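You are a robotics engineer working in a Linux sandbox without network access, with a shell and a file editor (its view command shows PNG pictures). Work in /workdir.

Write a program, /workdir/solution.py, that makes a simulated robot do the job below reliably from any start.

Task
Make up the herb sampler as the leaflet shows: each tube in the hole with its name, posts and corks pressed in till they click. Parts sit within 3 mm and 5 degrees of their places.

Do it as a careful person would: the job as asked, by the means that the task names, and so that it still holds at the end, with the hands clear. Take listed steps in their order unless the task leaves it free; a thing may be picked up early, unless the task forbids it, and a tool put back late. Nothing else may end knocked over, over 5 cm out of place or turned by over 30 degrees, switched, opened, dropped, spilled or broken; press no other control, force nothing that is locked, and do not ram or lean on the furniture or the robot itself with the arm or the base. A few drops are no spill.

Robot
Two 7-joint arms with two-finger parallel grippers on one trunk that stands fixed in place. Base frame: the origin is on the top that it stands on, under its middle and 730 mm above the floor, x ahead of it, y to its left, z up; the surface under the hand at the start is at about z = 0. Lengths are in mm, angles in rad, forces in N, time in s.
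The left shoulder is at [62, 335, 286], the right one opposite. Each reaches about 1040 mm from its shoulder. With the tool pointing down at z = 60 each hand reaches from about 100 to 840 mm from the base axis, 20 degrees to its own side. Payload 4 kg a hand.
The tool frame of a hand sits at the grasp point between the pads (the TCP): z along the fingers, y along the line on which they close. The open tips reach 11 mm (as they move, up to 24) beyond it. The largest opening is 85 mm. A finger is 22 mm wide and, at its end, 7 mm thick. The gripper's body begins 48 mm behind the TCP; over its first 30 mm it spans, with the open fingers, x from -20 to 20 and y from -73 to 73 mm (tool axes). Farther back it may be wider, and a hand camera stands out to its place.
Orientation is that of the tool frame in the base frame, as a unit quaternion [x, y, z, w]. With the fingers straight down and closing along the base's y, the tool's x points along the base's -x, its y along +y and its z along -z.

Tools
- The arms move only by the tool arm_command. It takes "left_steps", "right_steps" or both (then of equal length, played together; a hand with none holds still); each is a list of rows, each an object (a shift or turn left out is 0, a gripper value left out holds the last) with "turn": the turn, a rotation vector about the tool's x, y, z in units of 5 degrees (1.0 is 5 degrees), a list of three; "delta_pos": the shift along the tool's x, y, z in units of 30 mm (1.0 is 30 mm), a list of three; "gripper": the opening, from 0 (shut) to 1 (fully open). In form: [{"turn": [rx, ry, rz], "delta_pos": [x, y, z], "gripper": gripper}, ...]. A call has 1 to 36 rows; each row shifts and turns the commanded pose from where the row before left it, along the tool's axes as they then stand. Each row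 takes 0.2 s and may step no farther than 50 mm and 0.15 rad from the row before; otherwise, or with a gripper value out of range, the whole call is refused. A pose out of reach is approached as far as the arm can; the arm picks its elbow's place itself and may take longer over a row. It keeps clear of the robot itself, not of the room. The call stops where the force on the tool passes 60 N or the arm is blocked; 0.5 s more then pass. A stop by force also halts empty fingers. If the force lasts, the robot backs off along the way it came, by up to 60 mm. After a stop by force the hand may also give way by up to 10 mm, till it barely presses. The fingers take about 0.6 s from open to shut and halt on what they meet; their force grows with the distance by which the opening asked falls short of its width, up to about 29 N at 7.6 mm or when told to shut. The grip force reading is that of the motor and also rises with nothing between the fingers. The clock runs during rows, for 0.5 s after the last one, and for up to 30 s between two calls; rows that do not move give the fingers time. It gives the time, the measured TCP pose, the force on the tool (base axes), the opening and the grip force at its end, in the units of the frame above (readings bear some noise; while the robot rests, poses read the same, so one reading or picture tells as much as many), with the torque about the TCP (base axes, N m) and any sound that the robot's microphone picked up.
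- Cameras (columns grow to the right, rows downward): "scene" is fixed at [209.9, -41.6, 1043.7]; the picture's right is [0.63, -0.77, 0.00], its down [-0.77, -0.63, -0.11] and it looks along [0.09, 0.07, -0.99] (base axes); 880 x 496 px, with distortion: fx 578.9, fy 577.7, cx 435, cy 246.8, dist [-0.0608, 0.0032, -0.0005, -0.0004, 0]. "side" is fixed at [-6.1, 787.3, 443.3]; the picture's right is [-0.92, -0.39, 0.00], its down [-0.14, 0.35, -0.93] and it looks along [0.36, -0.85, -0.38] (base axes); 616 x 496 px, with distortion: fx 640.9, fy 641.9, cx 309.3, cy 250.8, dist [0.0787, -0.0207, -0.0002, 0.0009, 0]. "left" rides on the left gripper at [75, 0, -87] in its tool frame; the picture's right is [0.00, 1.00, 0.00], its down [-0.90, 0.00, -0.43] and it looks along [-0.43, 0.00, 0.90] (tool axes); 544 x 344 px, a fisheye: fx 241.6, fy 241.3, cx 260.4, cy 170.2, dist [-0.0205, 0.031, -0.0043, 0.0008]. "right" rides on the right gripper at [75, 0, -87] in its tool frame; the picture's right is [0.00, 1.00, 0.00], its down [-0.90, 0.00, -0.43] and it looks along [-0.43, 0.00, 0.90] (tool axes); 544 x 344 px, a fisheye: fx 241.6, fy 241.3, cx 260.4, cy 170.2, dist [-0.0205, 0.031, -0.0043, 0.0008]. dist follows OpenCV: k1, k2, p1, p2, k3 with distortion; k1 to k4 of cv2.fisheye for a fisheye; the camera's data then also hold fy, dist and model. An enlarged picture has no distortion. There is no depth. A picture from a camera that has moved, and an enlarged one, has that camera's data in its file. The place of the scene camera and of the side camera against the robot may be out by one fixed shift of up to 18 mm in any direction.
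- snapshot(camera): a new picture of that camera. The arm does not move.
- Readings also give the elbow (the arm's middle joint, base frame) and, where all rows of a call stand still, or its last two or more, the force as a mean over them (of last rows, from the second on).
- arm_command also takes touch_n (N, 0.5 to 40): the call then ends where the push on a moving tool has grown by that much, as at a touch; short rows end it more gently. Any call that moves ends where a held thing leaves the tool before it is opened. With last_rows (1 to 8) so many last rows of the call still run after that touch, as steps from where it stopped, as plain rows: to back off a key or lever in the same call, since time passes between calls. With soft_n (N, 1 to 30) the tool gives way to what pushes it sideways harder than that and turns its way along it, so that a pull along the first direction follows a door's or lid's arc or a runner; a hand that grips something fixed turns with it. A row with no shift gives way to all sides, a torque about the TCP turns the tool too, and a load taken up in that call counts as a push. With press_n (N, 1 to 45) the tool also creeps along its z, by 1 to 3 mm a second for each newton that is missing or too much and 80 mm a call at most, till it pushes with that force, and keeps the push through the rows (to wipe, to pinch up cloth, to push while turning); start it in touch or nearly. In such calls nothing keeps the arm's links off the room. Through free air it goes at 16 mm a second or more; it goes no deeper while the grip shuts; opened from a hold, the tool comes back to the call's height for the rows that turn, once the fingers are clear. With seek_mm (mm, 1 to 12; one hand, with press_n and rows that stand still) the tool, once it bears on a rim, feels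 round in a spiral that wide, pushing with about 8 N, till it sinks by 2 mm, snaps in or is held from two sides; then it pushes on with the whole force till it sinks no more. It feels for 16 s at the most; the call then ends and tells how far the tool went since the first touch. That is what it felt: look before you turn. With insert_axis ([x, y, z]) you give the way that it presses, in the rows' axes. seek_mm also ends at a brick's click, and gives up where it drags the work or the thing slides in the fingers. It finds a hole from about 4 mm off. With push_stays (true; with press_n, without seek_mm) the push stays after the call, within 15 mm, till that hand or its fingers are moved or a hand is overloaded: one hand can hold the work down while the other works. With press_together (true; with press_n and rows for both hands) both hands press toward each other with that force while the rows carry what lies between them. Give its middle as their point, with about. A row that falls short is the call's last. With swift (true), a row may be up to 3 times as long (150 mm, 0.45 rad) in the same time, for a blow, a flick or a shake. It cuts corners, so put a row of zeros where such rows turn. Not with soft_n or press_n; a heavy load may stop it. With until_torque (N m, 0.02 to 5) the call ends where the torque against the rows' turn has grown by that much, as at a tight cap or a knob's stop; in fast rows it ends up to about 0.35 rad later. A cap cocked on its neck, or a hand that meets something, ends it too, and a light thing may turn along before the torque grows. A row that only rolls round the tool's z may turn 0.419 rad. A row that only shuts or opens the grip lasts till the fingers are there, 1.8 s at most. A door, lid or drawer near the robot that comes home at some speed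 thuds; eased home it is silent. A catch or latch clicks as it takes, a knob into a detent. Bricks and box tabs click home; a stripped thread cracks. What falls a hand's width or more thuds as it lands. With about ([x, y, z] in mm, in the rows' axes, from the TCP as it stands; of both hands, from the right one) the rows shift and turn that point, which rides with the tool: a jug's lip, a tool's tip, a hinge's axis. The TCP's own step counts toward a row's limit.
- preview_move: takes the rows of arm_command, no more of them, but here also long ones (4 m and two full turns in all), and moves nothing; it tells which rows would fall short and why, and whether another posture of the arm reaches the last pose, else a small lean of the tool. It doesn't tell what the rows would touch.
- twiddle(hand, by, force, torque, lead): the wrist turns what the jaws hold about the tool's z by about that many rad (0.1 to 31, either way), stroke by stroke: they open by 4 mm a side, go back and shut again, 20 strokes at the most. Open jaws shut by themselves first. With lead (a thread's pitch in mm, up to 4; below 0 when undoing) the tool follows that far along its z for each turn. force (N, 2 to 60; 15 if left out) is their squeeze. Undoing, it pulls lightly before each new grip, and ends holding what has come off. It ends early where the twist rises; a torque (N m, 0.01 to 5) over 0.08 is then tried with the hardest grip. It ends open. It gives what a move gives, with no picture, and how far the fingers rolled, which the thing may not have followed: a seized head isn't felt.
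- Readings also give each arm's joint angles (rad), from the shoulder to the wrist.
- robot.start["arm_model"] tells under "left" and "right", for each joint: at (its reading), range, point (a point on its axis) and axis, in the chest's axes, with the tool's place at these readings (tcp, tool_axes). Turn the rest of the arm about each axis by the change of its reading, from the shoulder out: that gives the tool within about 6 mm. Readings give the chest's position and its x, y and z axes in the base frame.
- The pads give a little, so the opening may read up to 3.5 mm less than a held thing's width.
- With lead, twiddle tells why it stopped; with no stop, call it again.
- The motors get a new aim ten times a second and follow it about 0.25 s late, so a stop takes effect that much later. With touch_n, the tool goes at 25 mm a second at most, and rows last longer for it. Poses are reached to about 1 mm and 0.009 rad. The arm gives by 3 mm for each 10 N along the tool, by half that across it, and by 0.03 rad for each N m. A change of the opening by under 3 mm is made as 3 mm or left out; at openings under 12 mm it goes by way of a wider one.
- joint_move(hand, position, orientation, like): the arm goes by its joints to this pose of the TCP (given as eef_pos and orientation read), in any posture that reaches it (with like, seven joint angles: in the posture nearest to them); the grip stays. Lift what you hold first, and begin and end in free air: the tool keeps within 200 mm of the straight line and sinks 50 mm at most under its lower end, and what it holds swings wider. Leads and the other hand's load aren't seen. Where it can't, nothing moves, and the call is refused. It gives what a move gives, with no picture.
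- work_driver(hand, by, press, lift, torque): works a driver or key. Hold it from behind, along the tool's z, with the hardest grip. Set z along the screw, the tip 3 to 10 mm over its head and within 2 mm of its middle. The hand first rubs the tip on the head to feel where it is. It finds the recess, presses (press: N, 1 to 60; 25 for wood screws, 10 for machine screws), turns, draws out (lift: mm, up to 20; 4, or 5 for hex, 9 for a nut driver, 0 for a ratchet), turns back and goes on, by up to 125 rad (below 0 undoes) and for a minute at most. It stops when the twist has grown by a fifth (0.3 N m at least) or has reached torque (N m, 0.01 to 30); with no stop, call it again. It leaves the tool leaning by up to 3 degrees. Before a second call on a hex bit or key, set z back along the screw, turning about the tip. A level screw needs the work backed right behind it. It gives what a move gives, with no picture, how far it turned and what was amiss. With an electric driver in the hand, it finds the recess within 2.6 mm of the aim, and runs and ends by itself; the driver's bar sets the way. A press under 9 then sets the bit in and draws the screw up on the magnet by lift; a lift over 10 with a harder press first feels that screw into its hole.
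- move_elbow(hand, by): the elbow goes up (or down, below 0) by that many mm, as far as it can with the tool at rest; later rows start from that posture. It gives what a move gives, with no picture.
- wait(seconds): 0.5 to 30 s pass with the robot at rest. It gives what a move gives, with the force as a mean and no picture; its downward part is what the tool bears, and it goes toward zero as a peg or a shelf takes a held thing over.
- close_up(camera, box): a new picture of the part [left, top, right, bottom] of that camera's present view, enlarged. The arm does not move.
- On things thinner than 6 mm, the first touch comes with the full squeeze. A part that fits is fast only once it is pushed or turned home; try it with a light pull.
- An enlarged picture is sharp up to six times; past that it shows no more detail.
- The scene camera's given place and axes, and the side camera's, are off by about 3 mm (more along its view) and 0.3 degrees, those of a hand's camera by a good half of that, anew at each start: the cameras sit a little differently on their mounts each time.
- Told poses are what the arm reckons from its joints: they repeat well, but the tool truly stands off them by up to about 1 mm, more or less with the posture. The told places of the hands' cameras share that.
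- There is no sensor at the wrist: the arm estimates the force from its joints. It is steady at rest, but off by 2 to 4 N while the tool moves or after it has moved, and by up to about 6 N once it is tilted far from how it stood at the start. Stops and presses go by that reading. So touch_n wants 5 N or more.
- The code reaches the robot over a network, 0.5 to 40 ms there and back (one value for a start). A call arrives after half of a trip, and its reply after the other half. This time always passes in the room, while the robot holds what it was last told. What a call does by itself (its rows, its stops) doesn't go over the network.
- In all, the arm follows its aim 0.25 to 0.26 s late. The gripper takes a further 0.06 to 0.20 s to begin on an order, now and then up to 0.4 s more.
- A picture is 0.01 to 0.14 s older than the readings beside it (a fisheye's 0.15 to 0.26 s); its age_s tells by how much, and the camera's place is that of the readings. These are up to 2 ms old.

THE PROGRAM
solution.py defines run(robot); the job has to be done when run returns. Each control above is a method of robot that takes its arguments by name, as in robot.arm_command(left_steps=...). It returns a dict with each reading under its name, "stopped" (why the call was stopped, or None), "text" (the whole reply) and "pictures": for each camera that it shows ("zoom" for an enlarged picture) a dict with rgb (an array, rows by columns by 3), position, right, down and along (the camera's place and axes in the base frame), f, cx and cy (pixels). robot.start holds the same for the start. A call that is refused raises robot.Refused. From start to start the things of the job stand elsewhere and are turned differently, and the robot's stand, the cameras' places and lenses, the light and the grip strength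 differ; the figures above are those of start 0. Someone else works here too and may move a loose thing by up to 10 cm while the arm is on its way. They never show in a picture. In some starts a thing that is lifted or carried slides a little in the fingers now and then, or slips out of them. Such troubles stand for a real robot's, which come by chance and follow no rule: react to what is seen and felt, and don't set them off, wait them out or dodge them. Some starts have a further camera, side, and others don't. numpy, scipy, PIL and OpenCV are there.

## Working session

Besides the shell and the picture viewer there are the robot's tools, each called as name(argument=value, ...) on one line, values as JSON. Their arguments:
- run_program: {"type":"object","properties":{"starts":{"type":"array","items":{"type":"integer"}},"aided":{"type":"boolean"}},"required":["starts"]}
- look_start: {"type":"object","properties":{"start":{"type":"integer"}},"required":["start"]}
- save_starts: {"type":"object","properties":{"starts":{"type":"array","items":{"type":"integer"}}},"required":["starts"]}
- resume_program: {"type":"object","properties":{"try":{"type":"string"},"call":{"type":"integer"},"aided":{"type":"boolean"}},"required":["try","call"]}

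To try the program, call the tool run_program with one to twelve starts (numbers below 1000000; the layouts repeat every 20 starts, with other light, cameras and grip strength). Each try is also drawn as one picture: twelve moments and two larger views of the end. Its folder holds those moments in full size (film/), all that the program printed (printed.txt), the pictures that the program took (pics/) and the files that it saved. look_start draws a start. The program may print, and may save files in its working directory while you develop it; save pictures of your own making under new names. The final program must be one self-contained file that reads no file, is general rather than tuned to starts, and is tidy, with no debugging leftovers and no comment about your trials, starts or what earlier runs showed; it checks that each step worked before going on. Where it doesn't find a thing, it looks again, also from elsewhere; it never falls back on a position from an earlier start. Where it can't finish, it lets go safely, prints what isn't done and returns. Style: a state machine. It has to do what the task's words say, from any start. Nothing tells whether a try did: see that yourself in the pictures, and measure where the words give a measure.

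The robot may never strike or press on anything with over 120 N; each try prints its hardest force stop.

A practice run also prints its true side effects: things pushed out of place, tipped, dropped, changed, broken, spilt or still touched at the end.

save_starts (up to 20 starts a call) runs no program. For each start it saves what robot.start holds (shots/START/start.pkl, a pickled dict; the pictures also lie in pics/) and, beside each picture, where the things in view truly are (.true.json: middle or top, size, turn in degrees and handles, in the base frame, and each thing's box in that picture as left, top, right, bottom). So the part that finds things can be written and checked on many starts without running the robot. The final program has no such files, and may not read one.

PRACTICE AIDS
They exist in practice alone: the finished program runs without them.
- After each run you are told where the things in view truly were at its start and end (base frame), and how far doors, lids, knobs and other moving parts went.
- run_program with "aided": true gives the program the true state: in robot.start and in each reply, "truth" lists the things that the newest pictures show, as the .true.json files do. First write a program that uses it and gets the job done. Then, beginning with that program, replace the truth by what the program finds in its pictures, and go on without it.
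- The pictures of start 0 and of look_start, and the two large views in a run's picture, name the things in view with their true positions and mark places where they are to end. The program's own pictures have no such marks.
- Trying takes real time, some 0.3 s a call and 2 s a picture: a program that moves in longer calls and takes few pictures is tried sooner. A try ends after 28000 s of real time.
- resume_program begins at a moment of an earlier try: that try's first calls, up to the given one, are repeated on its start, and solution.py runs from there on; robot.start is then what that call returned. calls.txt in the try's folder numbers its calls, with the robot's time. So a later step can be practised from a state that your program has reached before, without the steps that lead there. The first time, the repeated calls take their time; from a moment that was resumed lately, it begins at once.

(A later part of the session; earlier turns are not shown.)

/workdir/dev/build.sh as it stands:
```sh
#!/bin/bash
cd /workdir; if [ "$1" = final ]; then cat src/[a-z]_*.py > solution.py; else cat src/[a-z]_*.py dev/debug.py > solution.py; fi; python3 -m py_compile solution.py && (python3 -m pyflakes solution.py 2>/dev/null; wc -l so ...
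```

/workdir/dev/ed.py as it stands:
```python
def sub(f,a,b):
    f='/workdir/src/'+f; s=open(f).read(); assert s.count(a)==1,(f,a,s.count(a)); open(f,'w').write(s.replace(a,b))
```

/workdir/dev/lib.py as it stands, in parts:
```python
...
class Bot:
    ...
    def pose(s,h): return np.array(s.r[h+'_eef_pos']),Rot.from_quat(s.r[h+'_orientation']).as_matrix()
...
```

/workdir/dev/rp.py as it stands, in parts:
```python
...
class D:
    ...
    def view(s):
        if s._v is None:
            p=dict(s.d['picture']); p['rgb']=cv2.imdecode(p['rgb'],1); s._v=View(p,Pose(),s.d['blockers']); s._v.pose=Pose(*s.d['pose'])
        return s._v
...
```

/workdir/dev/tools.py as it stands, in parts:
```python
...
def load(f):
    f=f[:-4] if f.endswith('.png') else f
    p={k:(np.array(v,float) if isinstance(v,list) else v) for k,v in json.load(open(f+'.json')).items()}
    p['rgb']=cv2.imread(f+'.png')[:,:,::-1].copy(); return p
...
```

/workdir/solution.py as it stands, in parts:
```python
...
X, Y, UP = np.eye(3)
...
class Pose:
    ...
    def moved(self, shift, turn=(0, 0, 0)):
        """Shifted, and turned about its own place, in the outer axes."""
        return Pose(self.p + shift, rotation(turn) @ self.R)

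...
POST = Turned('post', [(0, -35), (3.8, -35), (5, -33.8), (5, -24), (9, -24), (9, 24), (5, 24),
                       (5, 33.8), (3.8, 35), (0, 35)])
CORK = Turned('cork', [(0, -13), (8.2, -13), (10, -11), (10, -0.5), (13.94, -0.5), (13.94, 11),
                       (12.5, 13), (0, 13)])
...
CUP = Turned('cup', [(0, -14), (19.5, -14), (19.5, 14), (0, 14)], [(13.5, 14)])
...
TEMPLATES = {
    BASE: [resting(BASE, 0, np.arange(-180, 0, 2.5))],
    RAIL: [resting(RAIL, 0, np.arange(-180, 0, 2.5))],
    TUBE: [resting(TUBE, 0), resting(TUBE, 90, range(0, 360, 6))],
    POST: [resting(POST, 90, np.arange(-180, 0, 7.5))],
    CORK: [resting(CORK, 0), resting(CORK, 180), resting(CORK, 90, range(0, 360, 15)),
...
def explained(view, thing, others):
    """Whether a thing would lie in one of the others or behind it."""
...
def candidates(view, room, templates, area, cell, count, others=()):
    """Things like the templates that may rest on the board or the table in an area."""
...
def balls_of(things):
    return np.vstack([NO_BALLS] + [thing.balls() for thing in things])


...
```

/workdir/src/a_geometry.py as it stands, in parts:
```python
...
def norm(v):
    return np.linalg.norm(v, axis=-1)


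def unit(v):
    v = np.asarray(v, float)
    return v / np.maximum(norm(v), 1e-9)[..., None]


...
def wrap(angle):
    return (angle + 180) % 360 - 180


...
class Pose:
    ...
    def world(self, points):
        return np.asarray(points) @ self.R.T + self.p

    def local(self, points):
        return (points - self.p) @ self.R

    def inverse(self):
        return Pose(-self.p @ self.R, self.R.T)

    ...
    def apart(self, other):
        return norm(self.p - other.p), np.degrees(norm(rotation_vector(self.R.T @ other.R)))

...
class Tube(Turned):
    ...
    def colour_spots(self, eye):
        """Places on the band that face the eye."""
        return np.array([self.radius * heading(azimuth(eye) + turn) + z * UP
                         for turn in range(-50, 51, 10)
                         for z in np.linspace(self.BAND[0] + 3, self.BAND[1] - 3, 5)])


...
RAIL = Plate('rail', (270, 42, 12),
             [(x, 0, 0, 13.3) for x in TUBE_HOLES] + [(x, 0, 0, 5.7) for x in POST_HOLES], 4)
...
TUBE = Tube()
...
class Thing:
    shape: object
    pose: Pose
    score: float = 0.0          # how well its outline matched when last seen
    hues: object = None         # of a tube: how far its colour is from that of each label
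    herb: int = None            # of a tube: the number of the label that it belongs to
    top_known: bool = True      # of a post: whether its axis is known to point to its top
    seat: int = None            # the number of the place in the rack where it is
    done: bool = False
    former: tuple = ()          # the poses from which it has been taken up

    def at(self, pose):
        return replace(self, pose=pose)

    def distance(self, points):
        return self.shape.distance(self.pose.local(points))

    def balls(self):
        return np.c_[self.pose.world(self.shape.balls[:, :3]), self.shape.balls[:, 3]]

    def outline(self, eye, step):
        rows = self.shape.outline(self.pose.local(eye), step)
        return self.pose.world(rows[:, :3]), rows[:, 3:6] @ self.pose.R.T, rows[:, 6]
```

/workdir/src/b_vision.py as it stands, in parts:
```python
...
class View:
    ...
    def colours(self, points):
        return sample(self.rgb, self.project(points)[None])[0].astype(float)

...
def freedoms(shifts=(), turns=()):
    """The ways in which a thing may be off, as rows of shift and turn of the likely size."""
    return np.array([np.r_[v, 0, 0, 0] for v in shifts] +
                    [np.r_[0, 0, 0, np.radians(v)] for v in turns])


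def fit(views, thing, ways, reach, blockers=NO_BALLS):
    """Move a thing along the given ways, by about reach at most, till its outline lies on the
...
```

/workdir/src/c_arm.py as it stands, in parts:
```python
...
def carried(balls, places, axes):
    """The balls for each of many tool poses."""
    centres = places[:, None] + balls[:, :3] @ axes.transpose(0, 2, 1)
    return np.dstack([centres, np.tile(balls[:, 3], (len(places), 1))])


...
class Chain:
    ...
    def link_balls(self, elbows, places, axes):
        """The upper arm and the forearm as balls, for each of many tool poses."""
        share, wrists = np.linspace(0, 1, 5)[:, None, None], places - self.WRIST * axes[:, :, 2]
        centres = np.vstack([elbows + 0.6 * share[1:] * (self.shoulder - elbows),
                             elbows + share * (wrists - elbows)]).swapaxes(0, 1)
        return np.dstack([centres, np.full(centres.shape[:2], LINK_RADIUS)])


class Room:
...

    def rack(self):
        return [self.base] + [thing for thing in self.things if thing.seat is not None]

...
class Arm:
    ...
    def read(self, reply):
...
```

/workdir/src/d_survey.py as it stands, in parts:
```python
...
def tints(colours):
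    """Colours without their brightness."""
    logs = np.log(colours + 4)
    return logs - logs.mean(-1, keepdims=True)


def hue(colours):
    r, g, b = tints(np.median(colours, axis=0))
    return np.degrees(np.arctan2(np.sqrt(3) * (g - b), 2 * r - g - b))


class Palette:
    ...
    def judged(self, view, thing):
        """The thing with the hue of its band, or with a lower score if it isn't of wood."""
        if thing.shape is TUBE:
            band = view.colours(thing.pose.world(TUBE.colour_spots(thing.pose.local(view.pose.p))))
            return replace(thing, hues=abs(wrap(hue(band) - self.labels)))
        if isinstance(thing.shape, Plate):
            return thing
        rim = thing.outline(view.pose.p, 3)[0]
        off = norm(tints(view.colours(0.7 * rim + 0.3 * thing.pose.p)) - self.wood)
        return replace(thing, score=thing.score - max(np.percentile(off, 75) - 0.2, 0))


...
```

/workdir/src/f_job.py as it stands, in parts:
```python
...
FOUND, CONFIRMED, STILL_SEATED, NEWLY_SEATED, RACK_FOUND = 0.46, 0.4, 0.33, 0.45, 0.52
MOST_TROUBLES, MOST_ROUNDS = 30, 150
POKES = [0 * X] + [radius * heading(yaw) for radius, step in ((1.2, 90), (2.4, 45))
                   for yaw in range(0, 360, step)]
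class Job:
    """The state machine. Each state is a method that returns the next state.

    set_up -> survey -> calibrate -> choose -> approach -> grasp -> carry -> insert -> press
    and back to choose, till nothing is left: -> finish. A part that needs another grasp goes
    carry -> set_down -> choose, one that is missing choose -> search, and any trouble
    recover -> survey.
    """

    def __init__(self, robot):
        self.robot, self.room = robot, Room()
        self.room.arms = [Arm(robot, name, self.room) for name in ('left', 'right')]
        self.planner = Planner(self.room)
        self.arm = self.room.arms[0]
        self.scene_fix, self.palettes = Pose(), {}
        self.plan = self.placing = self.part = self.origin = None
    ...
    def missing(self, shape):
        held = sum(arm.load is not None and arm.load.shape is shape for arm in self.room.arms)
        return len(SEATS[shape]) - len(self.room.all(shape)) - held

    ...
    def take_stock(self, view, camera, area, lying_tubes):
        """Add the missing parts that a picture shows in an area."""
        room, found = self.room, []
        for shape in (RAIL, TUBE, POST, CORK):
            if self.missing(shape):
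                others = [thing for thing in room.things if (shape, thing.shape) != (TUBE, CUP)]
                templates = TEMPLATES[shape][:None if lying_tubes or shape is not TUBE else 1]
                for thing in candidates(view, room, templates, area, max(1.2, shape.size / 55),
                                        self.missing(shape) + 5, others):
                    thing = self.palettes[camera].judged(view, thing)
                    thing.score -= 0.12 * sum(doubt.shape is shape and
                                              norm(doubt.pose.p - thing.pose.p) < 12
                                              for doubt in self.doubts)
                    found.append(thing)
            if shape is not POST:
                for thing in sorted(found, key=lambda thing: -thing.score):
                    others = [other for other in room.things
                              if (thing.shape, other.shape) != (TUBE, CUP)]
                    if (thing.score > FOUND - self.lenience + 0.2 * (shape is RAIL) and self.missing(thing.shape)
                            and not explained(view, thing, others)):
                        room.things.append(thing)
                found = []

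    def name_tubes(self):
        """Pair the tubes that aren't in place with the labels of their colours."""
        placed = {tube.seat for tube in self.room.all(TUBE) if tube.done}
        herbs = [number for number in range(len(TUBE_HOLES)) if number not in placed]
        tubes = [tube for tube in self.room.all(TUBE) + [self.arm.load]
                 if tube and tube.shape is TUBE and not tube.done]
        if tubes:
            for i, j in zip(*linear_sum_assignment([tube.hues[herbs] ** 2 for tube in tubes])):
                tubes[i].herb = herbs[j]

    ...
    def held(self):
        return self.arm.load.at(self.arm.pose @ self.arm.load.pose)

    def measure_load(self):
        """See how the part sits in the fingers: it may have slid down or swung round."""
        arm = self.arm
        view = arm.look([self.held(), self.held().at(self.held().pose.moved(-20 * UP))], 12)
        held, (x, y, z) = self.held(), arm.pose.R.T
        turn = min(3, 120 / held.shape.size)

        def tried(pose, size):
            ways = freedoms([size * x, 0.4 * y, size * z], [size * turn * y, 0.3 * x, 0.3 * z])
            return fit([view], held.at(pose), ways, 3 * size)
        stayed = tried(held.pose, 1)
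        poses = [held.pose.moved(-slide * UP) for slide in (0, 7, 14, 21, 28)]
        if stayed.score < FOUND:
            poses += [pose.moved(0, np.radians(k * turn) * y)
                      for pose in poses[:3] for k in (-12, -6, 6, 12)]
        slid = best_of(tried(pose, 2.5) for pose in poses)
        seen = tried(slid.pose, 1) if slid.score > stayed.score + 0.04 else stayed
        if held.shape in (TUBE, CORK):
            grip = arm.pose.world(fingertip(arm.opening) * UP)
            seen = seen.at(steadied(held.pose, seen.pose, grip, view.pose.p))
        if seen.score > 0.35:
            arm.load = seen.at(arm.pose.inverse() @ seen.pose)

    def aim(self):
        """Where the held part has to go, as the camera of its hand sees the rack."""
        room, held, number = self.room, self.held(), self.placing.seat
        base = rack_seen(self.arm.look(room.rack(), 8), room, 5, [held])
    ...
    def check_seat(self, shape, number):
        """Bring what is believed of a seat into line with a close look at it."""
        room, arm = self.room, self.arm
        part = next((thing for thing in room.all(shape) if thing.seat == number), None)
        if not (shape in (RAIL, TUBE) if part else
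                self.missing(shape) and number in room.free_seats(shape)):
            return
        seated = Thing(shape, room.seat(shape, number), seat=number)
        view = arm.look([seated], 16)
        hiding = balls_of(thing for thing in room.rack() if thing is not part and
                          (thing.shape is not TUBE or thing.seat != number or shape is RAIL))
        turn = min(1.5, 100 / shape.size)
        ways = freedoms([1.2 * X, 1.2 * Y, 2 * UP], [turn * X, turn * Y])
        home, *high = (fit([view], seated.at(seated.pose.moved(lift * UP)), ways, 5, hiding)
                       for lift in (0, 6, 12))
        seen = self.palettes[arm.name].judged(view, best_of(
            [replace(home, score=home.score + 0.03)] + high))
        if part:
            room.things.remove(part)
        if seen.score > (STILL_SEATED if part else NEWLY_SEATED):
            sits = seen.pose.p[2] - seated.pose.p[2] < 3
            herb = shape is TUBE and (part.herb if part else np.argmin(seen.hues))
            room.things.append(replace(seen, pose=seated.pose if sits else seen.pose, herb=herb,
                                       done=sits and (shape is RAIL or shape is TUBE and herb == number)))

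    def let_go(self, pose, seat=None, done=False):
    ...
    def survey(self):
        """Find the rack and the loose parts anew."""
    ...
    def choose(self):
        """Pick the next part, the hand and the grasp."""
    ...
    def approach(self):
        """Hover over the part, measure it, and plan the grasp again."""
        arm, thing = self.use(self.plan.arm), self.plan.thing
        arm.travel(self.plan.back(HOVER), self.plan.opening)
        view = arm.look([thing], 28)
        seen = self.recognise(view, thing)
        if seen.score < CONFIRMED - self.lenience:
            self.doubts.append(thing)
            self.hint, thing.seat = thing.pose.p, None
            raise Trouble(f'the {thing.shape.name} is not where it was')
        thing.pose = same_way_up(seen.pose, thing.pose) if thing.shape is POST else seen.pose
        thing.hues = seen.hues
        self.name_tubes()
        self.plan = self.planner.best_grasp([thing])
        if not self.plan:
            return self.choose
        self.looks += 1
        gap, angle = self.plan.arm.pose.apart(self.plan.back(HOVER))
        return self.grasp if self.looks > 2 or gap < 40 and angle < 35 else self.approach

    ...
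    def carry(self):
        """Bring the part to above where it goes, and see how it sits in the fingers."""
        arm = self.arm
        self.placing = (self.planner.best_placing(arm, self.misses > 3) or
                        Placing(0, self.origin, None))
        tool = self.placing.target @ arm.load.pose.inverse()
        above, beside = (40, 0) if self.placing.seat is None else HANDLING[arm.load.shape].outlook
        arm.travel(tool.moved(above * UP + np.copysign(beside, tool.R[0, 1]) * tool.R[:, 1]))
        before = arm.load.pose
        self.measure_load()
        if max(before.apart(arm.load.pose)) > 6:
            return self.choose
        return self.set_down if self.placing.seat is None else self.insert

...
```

```bash
cd /workdir; python3 - <<'E'
exec(open('dev/ed.py').read())
sub('d_survey.py','''    r, g, b = tints(np.median(colours, axis=0))
''','''    r, g, b = np.median(colours, axis=0)
''')
sub('d_survey.py','''        """The thing with the hue of its band, or with a lower score if it isn't of wood."""
        if thing.shape is TUBE:
            band = view.colours(thing.pose.world(TUBE.colour_spots(thing.pose.local(view.pose.p))))
            return replace(thing, hues=abs(wrap(hue(band) - self.labels)))
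''','''        """A tube with the colour of its band, or a part with a lower score if it isn't of wood."""
        if thing.shape is TUBE:
            eye = thing.pose.local(view.pose.p)
            off = wrap(hue(view.colours(thing.pose.world(TUBE.colour_spots(eye)))) - self.labels)
            side_on = min(norm(unit(eye)[:2]) / 0.3, 1) ** 4    # from above the band hardly shows
            return replace(thing, hues=side_on * np.minimum(abs(off), 40) ** 2)
''')
sub('a_geometry.py','''    hues: object = None         # of a tube: how far its colour is from that of each label
''','''    hues: object = 0.0          # of a tube: how much its colour speaks against each label
''')
sub('f_job.py','''tube.hues[herbs] ** 2 for''','''tube.hues[herbs] for''')
sub('f_job.py','''        if seen.score > 0.35:
            arm.load = seen.at(arm.pose.inverse() @ seen.pose)
''','''        if seen.score > 0.35:
            arm.load = seen.at(arm.pose.inverse() @ seen.pose)
            if held.shape is TUBE:
                arm.load.hues = held.hues + self.palettes[arm.name].judged(view, seen).hues
                self.name_tubes()
''')
sub('f_job.py','''            herb = shape is TUBE and (part.herb if part else np.argmin(seen.hues))
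            room.things.append(replace(seen, pose=seated.pose if sits else seen.pose, herb=herb,
                                       done=sits and (shape is RAIL or shape is TUBE and herb == number)))
''','''            seen.hues = seen.hues + (part or seated).hues
            seen.done = sits and (shape is RAIL or shape is TUBE and np.argmin(seen.hues) == number)
            room.things.append(seen.at(seated.pose if sits else seen.pose))
''')
sub('f_job.py','''        thing.hues = seen.hues
''','''        thing.hues = thing.hues + seen.hues
''')
sub('f_job.py','''        before = arm.load.pose
        self.measure_load()
        if max(before.apart(arm.load.pose)) > 6:
''','''        before = arm.load
        self.measure_load()
        if max(before.pose.apart(arm.load.pose)) > 6 or arm.load.herb != before.herb:
''')
E
grep -n "hues\|\.herb" src/*.py dev/debug.py dev/ksim.py | cut -c1-190
```

```text
src/a_geometry.py:260:    hues: object = 0.0          # of a tube: how much its colour speaks against each label
src/d_survey.py:75:            return replace(thing, hues=side_on * np.minimum(abs(off), 40) ** 2)
src/e_plan.py:137:                if load.shape is not TUBE or number == load.herb]
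src/f_job.py:112:            for i, j in zip(*linear_sum_assignment([tube.hues[herbs] for tube in tubes])):
src/f_job.py:113:                tubes[i].herb = herbs[j]
src/f_job.py:156:                arm.load.hues = held.hues + self.palettes[arm.name].judged(view, seen).hues
src/f_job.py:204:            seen.hues = seen.hues + (part or seated).hues
src/f_job.py:205:            seen.done = sits and (shape is RAIL or shape is TUBE and np.argmin(seen.hues) == number)
src/f_job.py:370:        thing.hues = thing.hues + seen.hues
src/f_job.py:421:        if max(before.pose.apart(arm.load.pose)) > 6 or arm.load.herb != before.herb:
dev/debug.py:40:def _ser(t): return t and dict(shape=t.shape.name,p=t.pose.p,R=t.pose.R,score=t.score,hues=t.hues,herb=t.herb,top_known=t.top_known,seat=t.seat,done=t.done)
dev/debug.py:57:_wrap(Job,'take_stock',after=lambda s,r,v,*a:([print('   ',_d(t),'' if t.hues is None else t.hues.round()) for t in s.room.things if t.shape in SEATS and t.seat is None],_sho
dev/debug.py:59:_wrap(Planner,'best_grasp',after=lambda s,r,*a:print('    plan',r and '%.1f %s %s open %.0f %s herb %s'%(r.cost,r.arm.name,_p(r.tool),r.opening,_d(r.thing),r.thing.herb)))
dev/debug.py:61:_wrap(Job,'recognise',after=lambda s,r,v,t:(print('    seen',_d(r),'moved',(r.pose.p-t.pose.p).round(1),'' if r.hues is None else r.hues.round()),_shot(v,[r],'seen'),_dump(s,
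dev/debug.py:77:    print('    seat',n,sh.name,t and ('%.2f'%t.score,t.done,t.herb,(t.pose.p-s.room.seat(sh,n).p).round(1))); _shot(_V[0],[t or _F[0]],'seat'); _dump(s,_V[0],'seat',result=_s
dev/ksim.py:63:    for i,t in enumerate(room.all(TUBE)): t.herb=i
```

```bash
cd /workdir; sed -i "s/'' if t.hues is None else t.hues.round()/np.sqrt(t.hues).round() if t.shape is TUBE else ''/; s/'' if r.hues is None else r.hues.round()/np.sqrt(r.hues).round() if r.shape is TUBE else ''/" dev/debug.py; awk 'length>100{print FILENAME":"FNR": "$0}' src/*.py
```

```text
src/b_vision.py:213:     guesses = np.random.default_rng(0).normal(size=(1500, size)) * np.linspace(0, 1.3, 1500)[:, None]
src/c_arm.py:62:         path += [here.moved(share * shift, share * turn) for share in np.arange(1, count + 1) / count]
src/c_arm.py:402:         balls = np.hstack([carried(hand, places, axes), self.chain.link_balls(elbows, places, axes)])
src/f_job.py:100:                     if (thing.score > FOUND - self.lenience + 0.2 * (shape is RAIL) and self.missing(thing.shape)
src/f_job.py:175:         hiding = balls_of([self.held()] + [part for part in self.room.rack()[1:] if part is not tube])
src/f_job.py:178:         seen = fit([view], tube, np.vstack([freedoms([0.5 * X, 0.5 * Y, 0.4 * UP]), swings]), 4, hiding)
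src/f_job.py:284:                 board = fit([view], board, freedoms([reach / 2 * X, reach / 2 * Y], [0.3 * UP]), reach)
src/f_job.py:347:         middles = room.board.pose.world(list(itertools.product((-400, -140, 120, 380), (70, -130), [0])))
```

```bash
cd /workdir; python3 - <<'E'
exec(open('dev/ed.py').read())
sub('b_vision.py','''    guesses = np.random.default_rng(0).normal(size=(1500, size)) * np.linspace(0, 1.3, 1500)[:, None]
''','''    spread = np.linspace(0, 1.3, 1500)[:, None]
    guesses = spread * np.random.default_rng(0).normal(size=(len(spread), size))
''')
sub('c_arm.py','''        path += [here.moved(share * shift, share * turn) for share in np.arange(1, count + 1) / count]
''','''        path += [here.moved(k / count * shift, k / count * turn) for k in range(1, count + 1)]
''')
sub('c_arm.py','''        balls = np.hstack([carried(hand, places, axes), self.chain.link_balls(elbows, places, axes)])
''','''        links = self.chain.link_balls(elbows, places, axes)
        balls = np.hstack([carried(hand, places, axes), links])
''')
sub('f_job.py','''        room, found = self.room, []
        for shape in (RAIL, TUBE, POST, CORK):
            if self.missing(shape):
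                others = [thing for thing in room.things if (shape, thing.shape) != (TUBE, CUP)]
                templates = TEMPLATES[shape][:None if lying_tubes or shape is not TUBE else 1]
                for thing in candidates(view, room, templates, area, max(1.2, shape.size / 55),
                                        self.missing(shape) + 5, others):
                    thing = self.palettes[camera].judged(view, thing)
                    thing.score -= 0.12 * sum(doubt.shape is shape and
                                              norm(doubt.pose.p - thing.pose.p) < 12
                                              for doubt in self.doubts)
                    found.append(thing)
            if shape is not POST:
                for thing in sorted(found, key=lambda thing: -thing.score):
                    others = [other for other in room.things
                              if (thing.shape, other.shape) != (TUBE, CUP)]
                    if (thing.score > FOUND - self.lenience + 0.2 * (shape is RAIL) and self.missing(thing.shape)
                            and not explained(view, thing, others)):
                        room.things.append(thing)
                found = []
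''','''        for shapes in ([RAIL], [TUBE], [POST, CORK]):
            found = [thing for shape in shapes if self.missing(shape)
                     for thing in self.sightings(view, camera, area, shape, lying_tubes)]
            least = FOUND - self.lenience + 0.2 * (RAIL in shapes)
            for thing in sorted(found, key=lambda thing: -thing.score):
                if (thing.score > least and self.missing(thing.shape) and
                        not explained(view, thing, self.room.rivals(thing.shape))):
                    self.room.things.append(thing)

    def sightings(self, view, camera, area, shape, lying_tubes):
        """What may be parts of a shape; those that proved wrong before count for less."""
        templates = TEMPLATES[shape][:None if lying_tubes or shape is not TUBE else 1]
        for thing in candidates(view, self.room, templates, area, max(1.2, shape.size / 55),
                                self.missing(shape) + 5, self.room.rivals(shape)):
            thing = self.palettes[camera].judged(view, thing)
            thing.score -= 0.12 * sum(norm(doubt.pose.p - thing.pose.p) < 12
                                      for doubt in self.doubts if doubt.shape is shape)
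            yield thing
''')
sub('c_arm.py','''    def rack(self):
''','''    def rivals(self, shape):
        """The things in whose place a part of a shape can't be."""
        return [thing for thing in self.things if (shape, thing.shape) != (TUBE, CUP)]

    def rack(self):
''')
sub('f_job.py','''        hiding = balls_of([self.held()] + [part for part in self.room.rack()[1:] if part is not tube])
''','''        hiding = balls_of(part for part in self.room.rack()[1:] + [self.held()] if part is not tube)
''')
sub('f_job.py','''        seen = fit([view], tube, np.vstack([freedoms([0.5 * X, 0.5 * Y, 0.4 * UP]), swings]), 4, hiding)
''','''        ways = np.vstack([freedoms([0.5 * X, 0.5 * Y, 0.4 * UP]), swings])
        seen = fit([view], tube, ways, 4, hiding)
''')
sub('f_job.py','''                board = fit([view], board, freedoms([reach / 2 * X, reach / 2 * Y], [0.3 * UP]), reach)
''','''                ways = freedoms([reach / 2 * X, reach / 2 * Y], [0.3 * UP])
                board = fit([view], board, ways, reach)
''')
sub('f_job.py','''        middles = room.board.pose.world(list(itertools.product((-400, -140, 120, 380), (70, -130), [0])))
''','''        middles = room.board.pose.world(SEARCH_PLACES)
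''')
sub('f_job.py','''POKES = [0''','''SEARCH_PLACES = list(itertools.product((-400, -140, 120, 380), (70, -130), [0]))
POKES = [0''')
sub('f_job.py','''    carry -> set_down -> choose, one that is missing choose -> search, and any trouble
    recover -> survey.
''','''    carry -> set_down -> choose. After each kind of part comes choose -> inspect, for one that
    is missing choose -> search, and after any trouble recover -> survey.
''')
E
dev/build.sh final; awk 'length>100' solution.py; python3 dev/ksim.py 0 3 2>&1 | tail -5
```

```text
1852 solution.py
== 0 troubles 0 aside 3 jm 1 t 473 cpu 34 maxcost 21 worst 40 left [373. 422. 300.] [55.  0.] [ 85. 338. 706.]
== 1 troubles 0 aside 3 jm 2 t 535 cpu 41 maxcost 23 worst 1 left [ 397. -163.  330.] [-164.   38.] [124.  82. 620.]
== 2 troubles 0 aside 5 jm 1 t 506 cpu 37 maxcost 21 worst 40 left [373. 422. 300.] [55.  0.] [ 85. 338. 706.]
```

```bash
cd /workdir; dev/build.sh
```

```text
1935 solution.py
```

run_program(starts=[300,301,302,303,304,305,306,307,309,310])

```text
start 300: the program ran to its end; ended at 795 s after 679 calls; force stops 0; side effects: none; picture: runs/036_start300/film.png
truly, at the start (base frame, mm): rack rail middle [408.0, 72.0, 16.0], turned -101.0 degrees; mint tube middle [330.0, 240.0, 68.0], turned -120.0 degrees; camomile tube middle [260.0, 360.0, 68.0], turned -105.0 degrees; hibiscus tube middle [330.0, 300.0, 68.0], turned -90.0 degrees; lavender tube middle [260.0, 300.0, 68.0], turned -75.0 degrees; marigold tube middle [260.0, 240.0, 68.0], turned -60.0 degrees; rack post middle [371.0, -151.0, 19.0], turned -162.0 degrees; rack post middle [250.0, -142.0, 19.0], turned 113.0 degrees; cork stopper middle [404.0, -318.0, 23.0], turned -164.0 degrees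; cork stopper middle [354.0, -204.0, 23.0], turned 152.0 degrees; cork stopper middle [374.0, -267.0, 23.0], turned -65.0 degrees; cork stopper middle [326.0, -136.0, 23.0], turned -109.0 degrees; cork stopper middle [519.0, -254.0, 14.0], turned 124.0 degrees; herb sampler leaflet middle [588.0, 105.0, 133.0], turned -96.0 degrees; sampler board middle [330.0, 40.0, 19.0], turned -90.0 degrees; rack base middle [270.0, 40.0, 21.0], turned -90.0 degrees
truly, at the end (base frame, mm): rack rail middle [270.0, 41.0, 86.0], turned -90.0 degrees; mint tube middle [270.0, 125.0, 78.0], turned -148.0 degrees; camomile tube middle [270.0, 82.0, 78.0], turned 150.0 degrees; hibiscus tube middle [270.0, 41.0, 78.0], turned -135.0 degrees; lavender tube middle [271.0, -1.0, 78.0], turned -150.0 degrees; marigold tube middle [270.0, -43.0, 78.0], turned 15.0 degrees; rack post middle [271.0, -77.0, 56.0], turned -19.0 degrees; rack post middle [270.0, 159.0, 56.0], turned -47.0 degrees; cork stopper middle [271.0, -1.0, 136.0], turned -162.0 degrees; cork stopper middle [270.0, 41.0, 136.0], turned 48.0 degrees; cork stopper middle [270.0, -43.0, 136.0], turned -5.0 degrees; cork stopper middle [270.0, 82.0, 136.0], turned -169.0 degrees; cork stopper middle [270.0, 125.0, 136.0], turned 147.0 degrees

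start 301: the program ran to its end; ended at 677 s after 614 calls; force stops 0; side effects: none; picture: runs/036_start301/film.png
truly, at the start (base frame, mm): rack rail middle [390.0, -10.0, 16.0], turned -90.0 degrees; mint tube middle [330.0, 190.0, 68.0], turned -120.0 degrees; camomile tube middle [260.0, 310.0, 68.0], turned -105.0 degrees; hibiscus tube middle [330.0, 250.0, 68.0], turned -90.0 degrees; lavender tube middle [260.0, 250.0, 68.0], turned -75.0 degrees; marigold tube middle [260.0, 190.0, 68.0], turned -60.0 degrees; rack post middle [438.0, -151.0, 19.0], turned 106.0 degrees; rack post middle [315.0, -296.0, 19.0], turned 116.0 degrees; cork stopper middle [370.0, -237.0, 23.0], turned 91.0 degrees; cork stopper middle [362.0, -328.0, 23.0], turned -115.0 degrees; cork stopper middle [433.0, -286.0, 23.0], turned 21.0 degrees; cork stopper middle [320.0, -210.0, 23.0], turned -90.0 degrees; cork stopper middle [461.0, -345.0, 13.0], turned 89.0 degrees; herb sampler leaflet middle [615.0, 34.0, 133.0], turned -93.0 degrees; sampler board middle [330.0, -10.0, 19.0], turned -90.0 degrees; rack base middle [270.0, -10.0, 21.0], turned -90.0 degrees
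truly, at the end (base frame, mm): rack rail middle [270.0, -8.0, 86.0], turned -90.0 degrees; mint tube middle [270.0, 76.0, 78.0], turned -120.0 degrees; camomile tube middle [271.0, 33.0, 78.0], turned 166.0 degrees; hibiscus tube middle [270.0, -8.0, 78.0], turned -75.0 degrees; lavender tube middle [271.0, -51.0, 78.0], turned 15.0 degrees; marigold tube middle [270.0, -93.0, 78.0], turned 31.0 degrees; rack post middle [270.0, -127.0, 56.0], turned -4.0 degrees; rack post middle [270.0, 109.0, 56.0], turned -35.0 degrees; cork stopper middle [270.0, 76.0, 136.0], turned 17.0 degrees; cork stopper middle [271.0, -51.0, 136.0], turned -69.0 degrees; cork stopper middle [270.0, -93.0, 136.0], turned 96.0 degrees; cork stopper middle [270.0, -8.0, 136.0], turned -166.0 degrees; cork stopper middle [271.0, 33.0, 136.0], turned -2.0 degrees
154 approach: the left arm did not get to [ 370. -270.   85.]

start 302: the program ran to its end; ended at 1002 s after 837 calls; force stops 0; side effects: none; picture: runs/036_start302/film.png
truly, at the start (base frame, mm): rack rail middle [390.0, 40.0, 16.0], turned -90.0 degrees; mint tube middle [330.0, 240.0, 68.0], turned -120.0 degrees; camomile tube middle [260.0, 360.0, 68.0], turned -105.0 degrees; hibiscus tube middle [330.0, 300.0, 68.0], turned -90.0 degrees; lavender tube middle [260.0, 300.0, 68.0], turned -75.0 degrees; marigold tube middle [260.0, 240.0, 68.0], turned -60.0 degrees; rack post middle [448.0, 1.0, 19.0], turned -144.0 degrees; rack post middle [329.0, -256.0, 19.0], turned 90.0 degrees; cork stopper middle [379.0, -277.0, 23.0], turned 83.0 degrees; cork stopper middle [249.0, -148.0, 23.0], turned -149.0 degrees; cork stopper middle [507.0, -260.0, 13.0], turned 101.0 degrees; cork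 stopper middle [333.0, -24.0, 23.0], turned -85.0 degrees; cork stopper middle [348.0, -373.0, 13.0], turned -89.0 degrees; herb sampler leaflet middle [622.0, 66.0, 133.0], turned -88.0 degrees; sampler board middle [330.0, 40.0, 19.0], turned -90.0 degrees; rack base middle [270.0, 40.0, 21.0], turned -90.0 degrees
truly, at the end (base frame, mm): rack rail middle [270.0, 40.0, 86.0], turned -91.0 degrees; mint tube middle [271.0, 125.0, 78.0], turned -136.0 degrees; camomile tube middle [271.0, 82.0, 78.0], turned 150.0 degrees; hibiscus tube middle [270.0, 40.0, 78.0], turned -135.0 degrees; lavender tube middle [269.0, -1.0, 78.0], turned -151.0 degrees; marigold tube middle [269.0, -43.0, 78.0], turned -31.0 degrees; rack post middle [269.0, -78.0, 56.0], turned 106.0 degrees; rack post middle [271.0, 158.0, 56.0], turned -71.0 degrees; cork stopper middle [269.0, -43.0, 136.0], turned 142.0 degrees; cork stopper middle [269.0, -1.0, 136.0], turned -133.0 degrees; cork stopper middle [271.0, 82.0, 136.0], turned -75.0 degrees; cork stopper middle [270.0, 40.0, 136.0], turned -162.0 degrees; cork stopper middle [271.0, 125.0, 136.0], turned 20.0 degrees

start 303: the program ran to its end; ended at 749 s after 658 calls; force stops 0; side effects: none; picture: runs/036_start303/film.png
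truly, at the start (base frame, mm): rack rail middle [434.0, 176.0, 16.0], turned -93.0 degrees; mint tube middle [330.0, 290.0, 68.0], turned -120.0 degrees; camomile tube middle [260.0, 410.0, 68.0], turned -105.0 degrees; hibiscus tube middle [330.0, 350.0, 68.0], turned -90.0 degrees; lavender tube middle [260.0, 350.0, 68.0], turned -75.0 degrees; marigold tube middle [260.0, 290.0, 68.0], turned -60.0 degrees; rack post middle [347.0, -64.0, 19.0], turned -127.0 degrees; rack post middle [396.0, -227.0, 19.0], turned -173.0 degrees; cork stopper middle [271.0, -76.0, 23.0], turned 17.0 degrees; cork stopper middle [322.0, -203.0, 23.0], turned -142.0 degrees; cork stopper middle [373.0, -136.0, 23.0], turned 45.0 degrees; cork stopper middle [468.0, 5.0, 14.0], turned 88.0 degrees; cork stopper middle [439.0, -250.0, 23.0], turned 73.0 degrees; herb sampler leaflet middle [608.0, 164.0, 133.0], turned -84.0 degrees; sampler board middle [330.0, 90.0, 19.0], turned -90.0 degrees; rack base middle [270.0, 90.0, 21.0], turned -90.0 degrees
truly, at the end (base frame, mm): rack rail middle [272.0, 90.0, 86.0], turned -90.0 degrees; mint tube middle [271.0, 175.0, 78.0], turned -150.0 degrees; camomile tube middle [272.0, 132.0, 78.0], turned 150.0 degrees; hibiscus tube middle [272.0, 90.0, 78.0], turned -135.0 degrees; lavender tube middle [271.0, 49.0, 78.0], turned -165.0 degrees; marigold tube middle [272.0, 6.0, 78.0], turned -60.0 degrees; rack post middle [271.0, -28.0, 56.0], turned -20.0 degrees; rack post middle [271.0, 208.0, 56.0], turned -39.0 degrees; cork stopper middle [272.0, 132.0, 136.0], turned 44.0 degrees; cork stopper middle [271.0, 49.0, 136.0], turned 139.0 degrees; cork stopper middle [272.0, 90.0, 136.0], turned -108.0 degrees; cork stopper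 middle [271.0, 175.0, 136.0], turned -9.0 degrees; cork stopper middle [272.0, 6.0, 136.0], turned -2.0 degrees; herb sampler leaflet middle [608.0, 164.0, 133.0], turned -84.0 degrees

start 304: the program ran to its end; ended at 703 s after 601 calls; force stops 0; side effects: none; picture: runs/036_start304/film.png
truly, at the start (base frame, mm): rack rail middle [390.0, 40.0, 16.0], turned -90.0 degrees; mint tube middle [330.0, 240.0, 68.0], turned -120.0 degrees; camomile tube middle [260.0, 360.0, 68.0], turned -105.0 degrees; hibiscus tube middle [330.0, 300.0, 68.0], turned -90.0 degrees; lavender tube middle [260.0, 300.0, 68.0], turned -75.0 degrees; marigold tube middle [260.0, 240.0, 68.0], turned -60.0 degrees; rack post middle [338.0, -87.0, 19.0], turned -180.0 degrees; rack post middle [377.0, -265.0, 19.0], turned 148.0 degrees; cork stopper middle [282.0, -203.0, 23.0], turned -55.0 degrees; cork stopper middle [340.0, -309.0, 23.0], turned -159.0 degrees; cork stopper middle [396.0, -310.0, 23.0], turned 137.0 degrees; cork stopper middle [335.0, 81.0, 23.0], turned 36.0 degrees; cork stopper middle [377.0, -189.0, 23.0], turned 161.0 degrees; herb sampler leaflet middle [609.0, 106.0, 133.0], turned -85.0 degrees; sampler board middle [330.0, 40.0, 19.0], turned -90.0 degrees; rack base middle [270.0, 40.0, 21.0], turned -90.0 degrees
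truly, at the end (base frame, mm): rack rail middle [271.0, 41.0, 86.0], turned -90.0 degrees; mint tube middle [271.0, 125.0, 78.0], turned -150.0 degrees; camomile tube middle [271.0, 83.0, 78.0], turned 150.0 degrees; hibiscus tube middle [271.0, 40.0, 78.0], turned -135.0 degrees; lavender tube middle [270.0, -1.0, 78.0], turned -150.0 degrees; marigold tube middle [271.0, -43.0, 78.0], turned 14.0 degrees; rack post middle [270.0, -78.0, 56.0], turned 90.0 degrees; rack post middle [271.0, 158.0, 56.0], turned -49.0 degrees; cork stopper middle [271.0, 83.0, 136.0], turned -160.0 degrees; cork stopper middle [270.0, -1.0, 136.0], turned 111.0 degrees; cork stopper middle [271.0, -43.0, 136.0], turned -164.0 degrees; cork stopper middle [271.0, 40.0, 136.0], turned -9.0 degrees; cork stopper middle [271.0, 125.0, 136.0], turned -20.0 degrees

start 305: the program ran to its end; ended at 641 s after 538 calls; force stops 9, the hardest at 71 N; side effects: none; picture: runs/036_start305/film.png
truly, at the start (base frame, mm): rack rail middle [402.0, 79.0, 16.0], turned -83.0 degrees; mint tube middle [330.0, 240.0, 68.0], turned -120.0 degrees; camomile tube middle [260.0, 360.0, 68.0], turned -105.0 degrees; hibiscus tube middle [330.0, 300.0, 68.0], turned -90.0 degrees; lavender tube middle [260.0, 300.0, 68.0], turned -75.0 degrees; marigold tube middle [260.0, 240.0, 68.0], turned -60.0 degrees; rack post middle [499.0, -194.0, 9.0], turned -50.0 degrees; rack post middle [391.0, -193.0, 19.0], turned 91.0 degrees; cork stopper middle [335.0, -343.0, 14.0], turned 160.0 degrees; cork stopper middle [255.0, -220.0, 23.0], turned -90.0 degrees; cork stopper middle [444.0, -210.0, 23.0], turned 65.0 degrees; cork stopper middle [333.0, -148.0, 23.0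], turned -143.0 degrees; cork stopper middle [327.0, -261.0, 23.0], turned 46.0 degrees; herb sampler leaflet middle [625.0, 45.0, 133.0], turned -91.0 degrees; sampler board middle [330.0, 40.0, 19.0], turned -90.0 degrees; rack base middle [270.0, 40.0, 21.0], turned -90.0 degrees
truly, at the end (base frame, mm): rack rail middle [402.0, 79.0, 16.0], turned -83.0 degrees; mint tube middle [330.0, 240.0, 68.0], turned -120.0 degrees; camomile tube middle [260.0, 360.0, 68.0], turned -105.0 degrees; hibiscus tube middle [330.0, 300.0, 68.0], turned -90.0 degrees; lavender tube middle [260.0, 300.0, 68.0], turned -75.0 degrees; marigold tube middle [260.0, 240.0, 68.0], turned -60.0 degrees; rack post middle [499.0, -194.0, 9.0], turned -50.0 degrees; rack post middle [270.0, -78.0, 56.0], turned 99.0 degrees; cork stopper middle [335.0, -343.0, 14.0], turned 160.0 degrees; cork stopper middle [255.0, -220.0, 23.0], turned -90.0 degrees; cork stopper middle [444.0, -210.0, 23.0], turned 65.0 degrees; cork stopper middle [333.0, -148.0, 23.0], turned -143.0 degrees; cork stopper middle [327.0, -261.0, 23.0], turned 46.0 degrees
105 approach: the left arm did not get to [567.  -5.  69.]
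268 choose: there is no way to grasp a post
386 approach: the left arm did not get to [584. 138.  75.]
419 approach: the right arm did not get to [584. 137.  75.]
458 approach: the left arm stopped: stopped in row 6 (left hand): the force on the tool passed
497 approach: the left arm stopped: stopped in row 6 (left hand): the force on the tool passed
535 approach: the left arm stopped: stopped in row 6 (left hand): the force on the tool passed
538 Not done: 1 of 2 posts not in place.
538 Not done: 1 of 1 rails not in place.
538 Not done: 5 of 5 tubes not in place.
538 Not done: 5 of 5 corks not in place.

start 306: the program ran to its end; ended at 776 s after 656 calls; force stops 0; side effects: none; picture: runs/036_start306/film.png
truly, at the start (base frame, mm): rack rail middle [417.0, 187.0, 16.0], turned 80.0 degrees; mint tube middle [330.0, 240.0, 68.0], turned -120.0 degrees; camomile tube middle [260.0, 360.0, 68.0], turned -105.0 degrees; hibiscus tube middle [330.0, 300.0, 68.0], turned -90.0 degrees; lavender tube middle [260.0, 300.0, 68.0], turned -75.0 degrees; marigold tube middle [260.0, 240.0, 68.0], turned -60.0 degrees; rack post middle [393.0, -98.0, 19.0], turned -125.0 degrees; rack post middle [272.0, -126.0, 19.0], turned -133.0 degrees; cork stopper middle [408.0, -266.0, 23.0], turned -8.0 degrees; cork stopper middle [393.0, -331.0, 13.0], turned -160.0 degrees; cork stopper middle [286.0, -266.0, 23.0], turned 100.0 degrees; cork stopper middle [436.0, -22.0, 23.0], turned -130.0 degrees; cork stopper middle [280.0, -381.0, 13.0], turned -177.0 degrees; herb sampler leaflet middle [587.0, -30.0, 133.0], turned -90.0 degrees; sampler board middle [330.0, 40.0, 19.0], turned -90.0 degrees; rack base middle [270.0, 40.0, 21.0],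 turned -90.0 degrees
truly, at the end (base frame, mm): rack rail middle [270.0, 40.0, 86.0], turned 90.0 degrees; mint tube middle [270.0, 124.0, 78.0], turned -150.0 degrees; camomile tube middle [271.0, 82.0, 78.0], turned 149.0 degrees; hibiscus tube middle [269.0, 40.0, 78.0], turned -120.0 degrees; lavender tube middle [270.0, -3.0, 78.0], turned -150.0 degrees; marigold tube middle [269.0, -45.0, 78.0], turned 15.0 degrees; rack post middle [270.0, 158.0, 56.0], turned -49.0 degrees; rack post middle [269.0, -78.0, 56.0], turned -11.0 degrees; cork stopper middle [269.0, -45.0, 136.0], turned 36.0 degrees; cork stopper middle [270.0, 40.0, 136.0], turned 77.0 degrees; cork stopper middle [271.0, 82.0, 136.0], turned 9.0 degrees; cork stopper middle [270.0, -3.0, 136.0], turned 171.0 degrees; cork stopper middle [270.0, 124.0, 136.0], turned 66.0 degrees

start 307: the program ran to its end; ended at 702 s after 610 calls; force stops 0; side effects: none; picture: runs/036_start307/film.png
truly, at the start (base frame, mm): rack rail middle [366.0, -13.0, 16.0], turned 93.0 degrees; mint tube middle [330.0, 240.0, 68.0], turned -120.0 degrees; camomile tube middle [260.0, 360.0, 68.0], turned -105.0 degrees; hibiscus tube middle [330.0, 300.0, 68.0], turned -90.0 degrees; lavender tube middle [260.0, 300.0, 68.0], turned -75.0 degrees; marigold tube middle [260.0, 240.0, 68.0], turned -60.0 degrees; rack post middle [438.0, -42.0, 19.0], turned -137.0 degrees; rack post middle [429.0, -188.0, 19.0], turned 167.0 degrees; cork stopper middle [254.0, -211.0, 23.0], turned 180.0 degrees; cork stopper middle [403.0, -334.0, 13.0], turned 5.0 degrees; cork stopper middle [260.0, -266.0, 23.0], turned 39.0 degrees; cork stopper middle [449.0, 14.0, 23.0], turned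 -21.0 degrees; cork stopper middle [292.0, -314.0, 23.0], turned -85.0 degrees; herb sampler leaflet middle [599.0, -55.0, 133.0], turned -86.0 degrees; sampler board middle [330.0, 40.0, 19.0], turned -90.0 degrees; rack base middle [270.0, 40.0, 21.0], turned -90.0 degrees
truly, at the end (base frame, mm): rack rail middle [270.0, 39.0, 86.0], turned 90.0 degrees; mint tube middle [269.0, 123.0, 78.0], turned -150.0 degrees; camomile tube middle [270.0, 81.0, 78.0], turned 150.0 degrees; hibiscus tube middle [270.0, 39.0, 78.0], turned -121.0 degrees; lavender tube middle [271.0, -3.0, 78.0], turned -150.0 degrees; marigold tube middle [270.0, -45.0, 78.0], turned 15.0 degrees; rack post middle [270.0, -79.0, 56.0], turned 129.0 degrees; rack post middle [270.0, 157.0, 56.0], turned -50.0 degrees; cork stopper middle [270.0, 39.0, 136.0], turned 74.0 degrees; cork stopper middle [269.0, 123.0, 136.0], turned 164.0 degrees; cork stopper middle [270.0, 81.0, 136.0], turned -51.0 degrees; cork stopper middle [271.0, -3.0, 136.0], turned -81.0 degrees; cork stopper middle [270.0, -45.0, 136.0], turned -9.0 degrees

start 309: the program did not end by itself; ended at 9 s after 22 calls; force stops 0; side effects: none; picture: runs/036_start309/film.png
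truly, at the start (base frame, mm): rack rail middle [412.0, 112.0, 16.0], turned -95.0 degrees; mint tube middle [330.0, 140.0, 68.0], turned -120.0 degrees; camomile tube middle [260.0, 260.0, 68.0], turned -105.0 degrees; hibiscus tube middle [330.0, 200.0, 68.0], turned -90.0 degrees; lavender tube middle [260.0, 200.0, 68.0], turned -75.0 degrees; marigold tube middle [260.0, 140.0, 68.0], turned -60.0 degrees; rack post middle [424.0, -125.0, 19.0], turned 140.0 degrees; rack post middle [363.0, -380.0, 19.0], turned 164.0 degrees; cork stopper middle [347.0, -309.0, 23.0], turned -168.0 degrees; cork stopper middle [287.0, -332.0, 23.0], turned -54.0 degrees; cork stopper middle [424.0, -343.0, 23.0], turned 140.0 degrees; cork stopper middle [308.0, -238.0, 23.0], turned -168.0 degrees; cork stopper middle [335.0, -474.0, 13.0], turned -33.0 degrees; herb sampler leaflet middle [617.0, -82.0, 133.0], turned -93.0 degrees; sampler board middle [330.0, -60.0, 19.0], turned -90.0 degrees; rack base middle [270.0, -60.0, 21.0], turned -90.0 degrees
truly, at the end (base frame, mm): rack rail middle [412.0, 112.0, 16.0], turned -95.0 degrees; mint tube middle [330.0, 140.0, 68.0], turned -120.0 degrees; camomile tube middle [260.0, 260.0, 68.0], turned -105.0 degrees; hibiscus tube middle [330.0, 200.0, 68.0], turned -90.0 degrees; lavender tube middle [260.0, 200.0, 68.0], turned -75.0 degrees; marigold tube middle [260.0, 140.0, 68.0], turned -60.0 degrees; rack post middle [424.0, -125.0, 19.0], turned 140.0 degrees; rack post middle [363.0, -380.0, 19.0], turned 164.0 degrees; cork stopper middle [347.0, -309.0, 23.0], turned -168.0 degrees; cork stopper middle [287.0, -332.0, 23.0], turned -54.0 degrees; cork stopper middle [424.0, -343.0, 23.0], turned 140.0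 degrees; cork stopper middle [308.0, -238.0, 23.0], turned -168.0 degrees; cork stopper middle [335.0, -474.0, 13.0], turned -33.0 degrees

start 310: the program ran to its end; ended at 603 s after 540 calls; force stops 0; side effects: none; picture: runs/036_start310/film.png
truly, at the start (base frame, mm): rack rail middle [390.0, 40.0, 16.0], turned -90.0 degrees; mint tube middle [330.0, 240.0, 68.0], turned -120.0 degrees; camomile tube middle [260.0, 360.0, 68.0], turned -105.0 degrees; hibiscus tube middle [330.0, 300.0, 68.0], turned -90.0 degrees; lavender tube middle [260.0, 300.0, 68.0], turned -75.0 degrees; marigold tube middle [260.0, 240.0, 68.0], turned -60.0 degrees; rack post middle [339.0, 33.0, 19.0], turned -142.0 degrees; rack post middle [310.0, -237.0, 19.0], turned 131.0 degrees; cork stopper middle [310.0, -309.0, 23.0], turned -130.0 degrees; cork stopper middle [265.0, -149.0, 23.0], turned 118.0 degrees; cork stopper middle [255.0, -280.0, 23.0], turned -90.0 degrees; cork stopper middle [335.0, -157.0, 23.0], turned 38.0 degrees; cork stopper middle [402.0, -334.0, 13.0], turned -176.0 degrees; herb sampler leaflet middle [602.0, -8.0, 133.0], turned -89.0 degrees; sampler board middle [330.0, 40.0, 19.0], turned -90.0 degrees; rack base middle [270.0, 40.0, 21.0], turned -90.0 degrees
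truly, at the end (base frame, mm): rack rail middle [271.0, 40.0, 86.0], turned -90.0 degrees; mint tube middle [271.0, 125.0, 78.0], turned -150.0 degrees; camomile tube middle [271.0, 83.0, 78.0], turned 150.0 degrees; hibiscus tube middle [271.0, 40.0, 78.0], turned -136.0 degrees; lavender tube middle [271.0, -1.0, 78.0], turned -150.0 degrees; marigold tube middle [270.0, -44.0, 78.0], turned 15.0 degrees; rack post middle [270.0, -78.0, 56.0], turned -34.0 degrees; rack post middle [271.0, 158.0, 56.0], turned -72.0 degrees; cork stopper middle [271.0, 40.0, 136.0], turned 171.0 degrees; cork stopper middle [271.0, -1.0, 136.0], turned 134.0 degrees; cork stopper middle [271.0, 83.0, 136.0], turned -179.0 degrees; cork stopper middle [270.0, -44.0, 136.0], turned 69.0 degrees; cork stopper middle [271.0, 125.0, 136.0], turned -48.0 degrees
```

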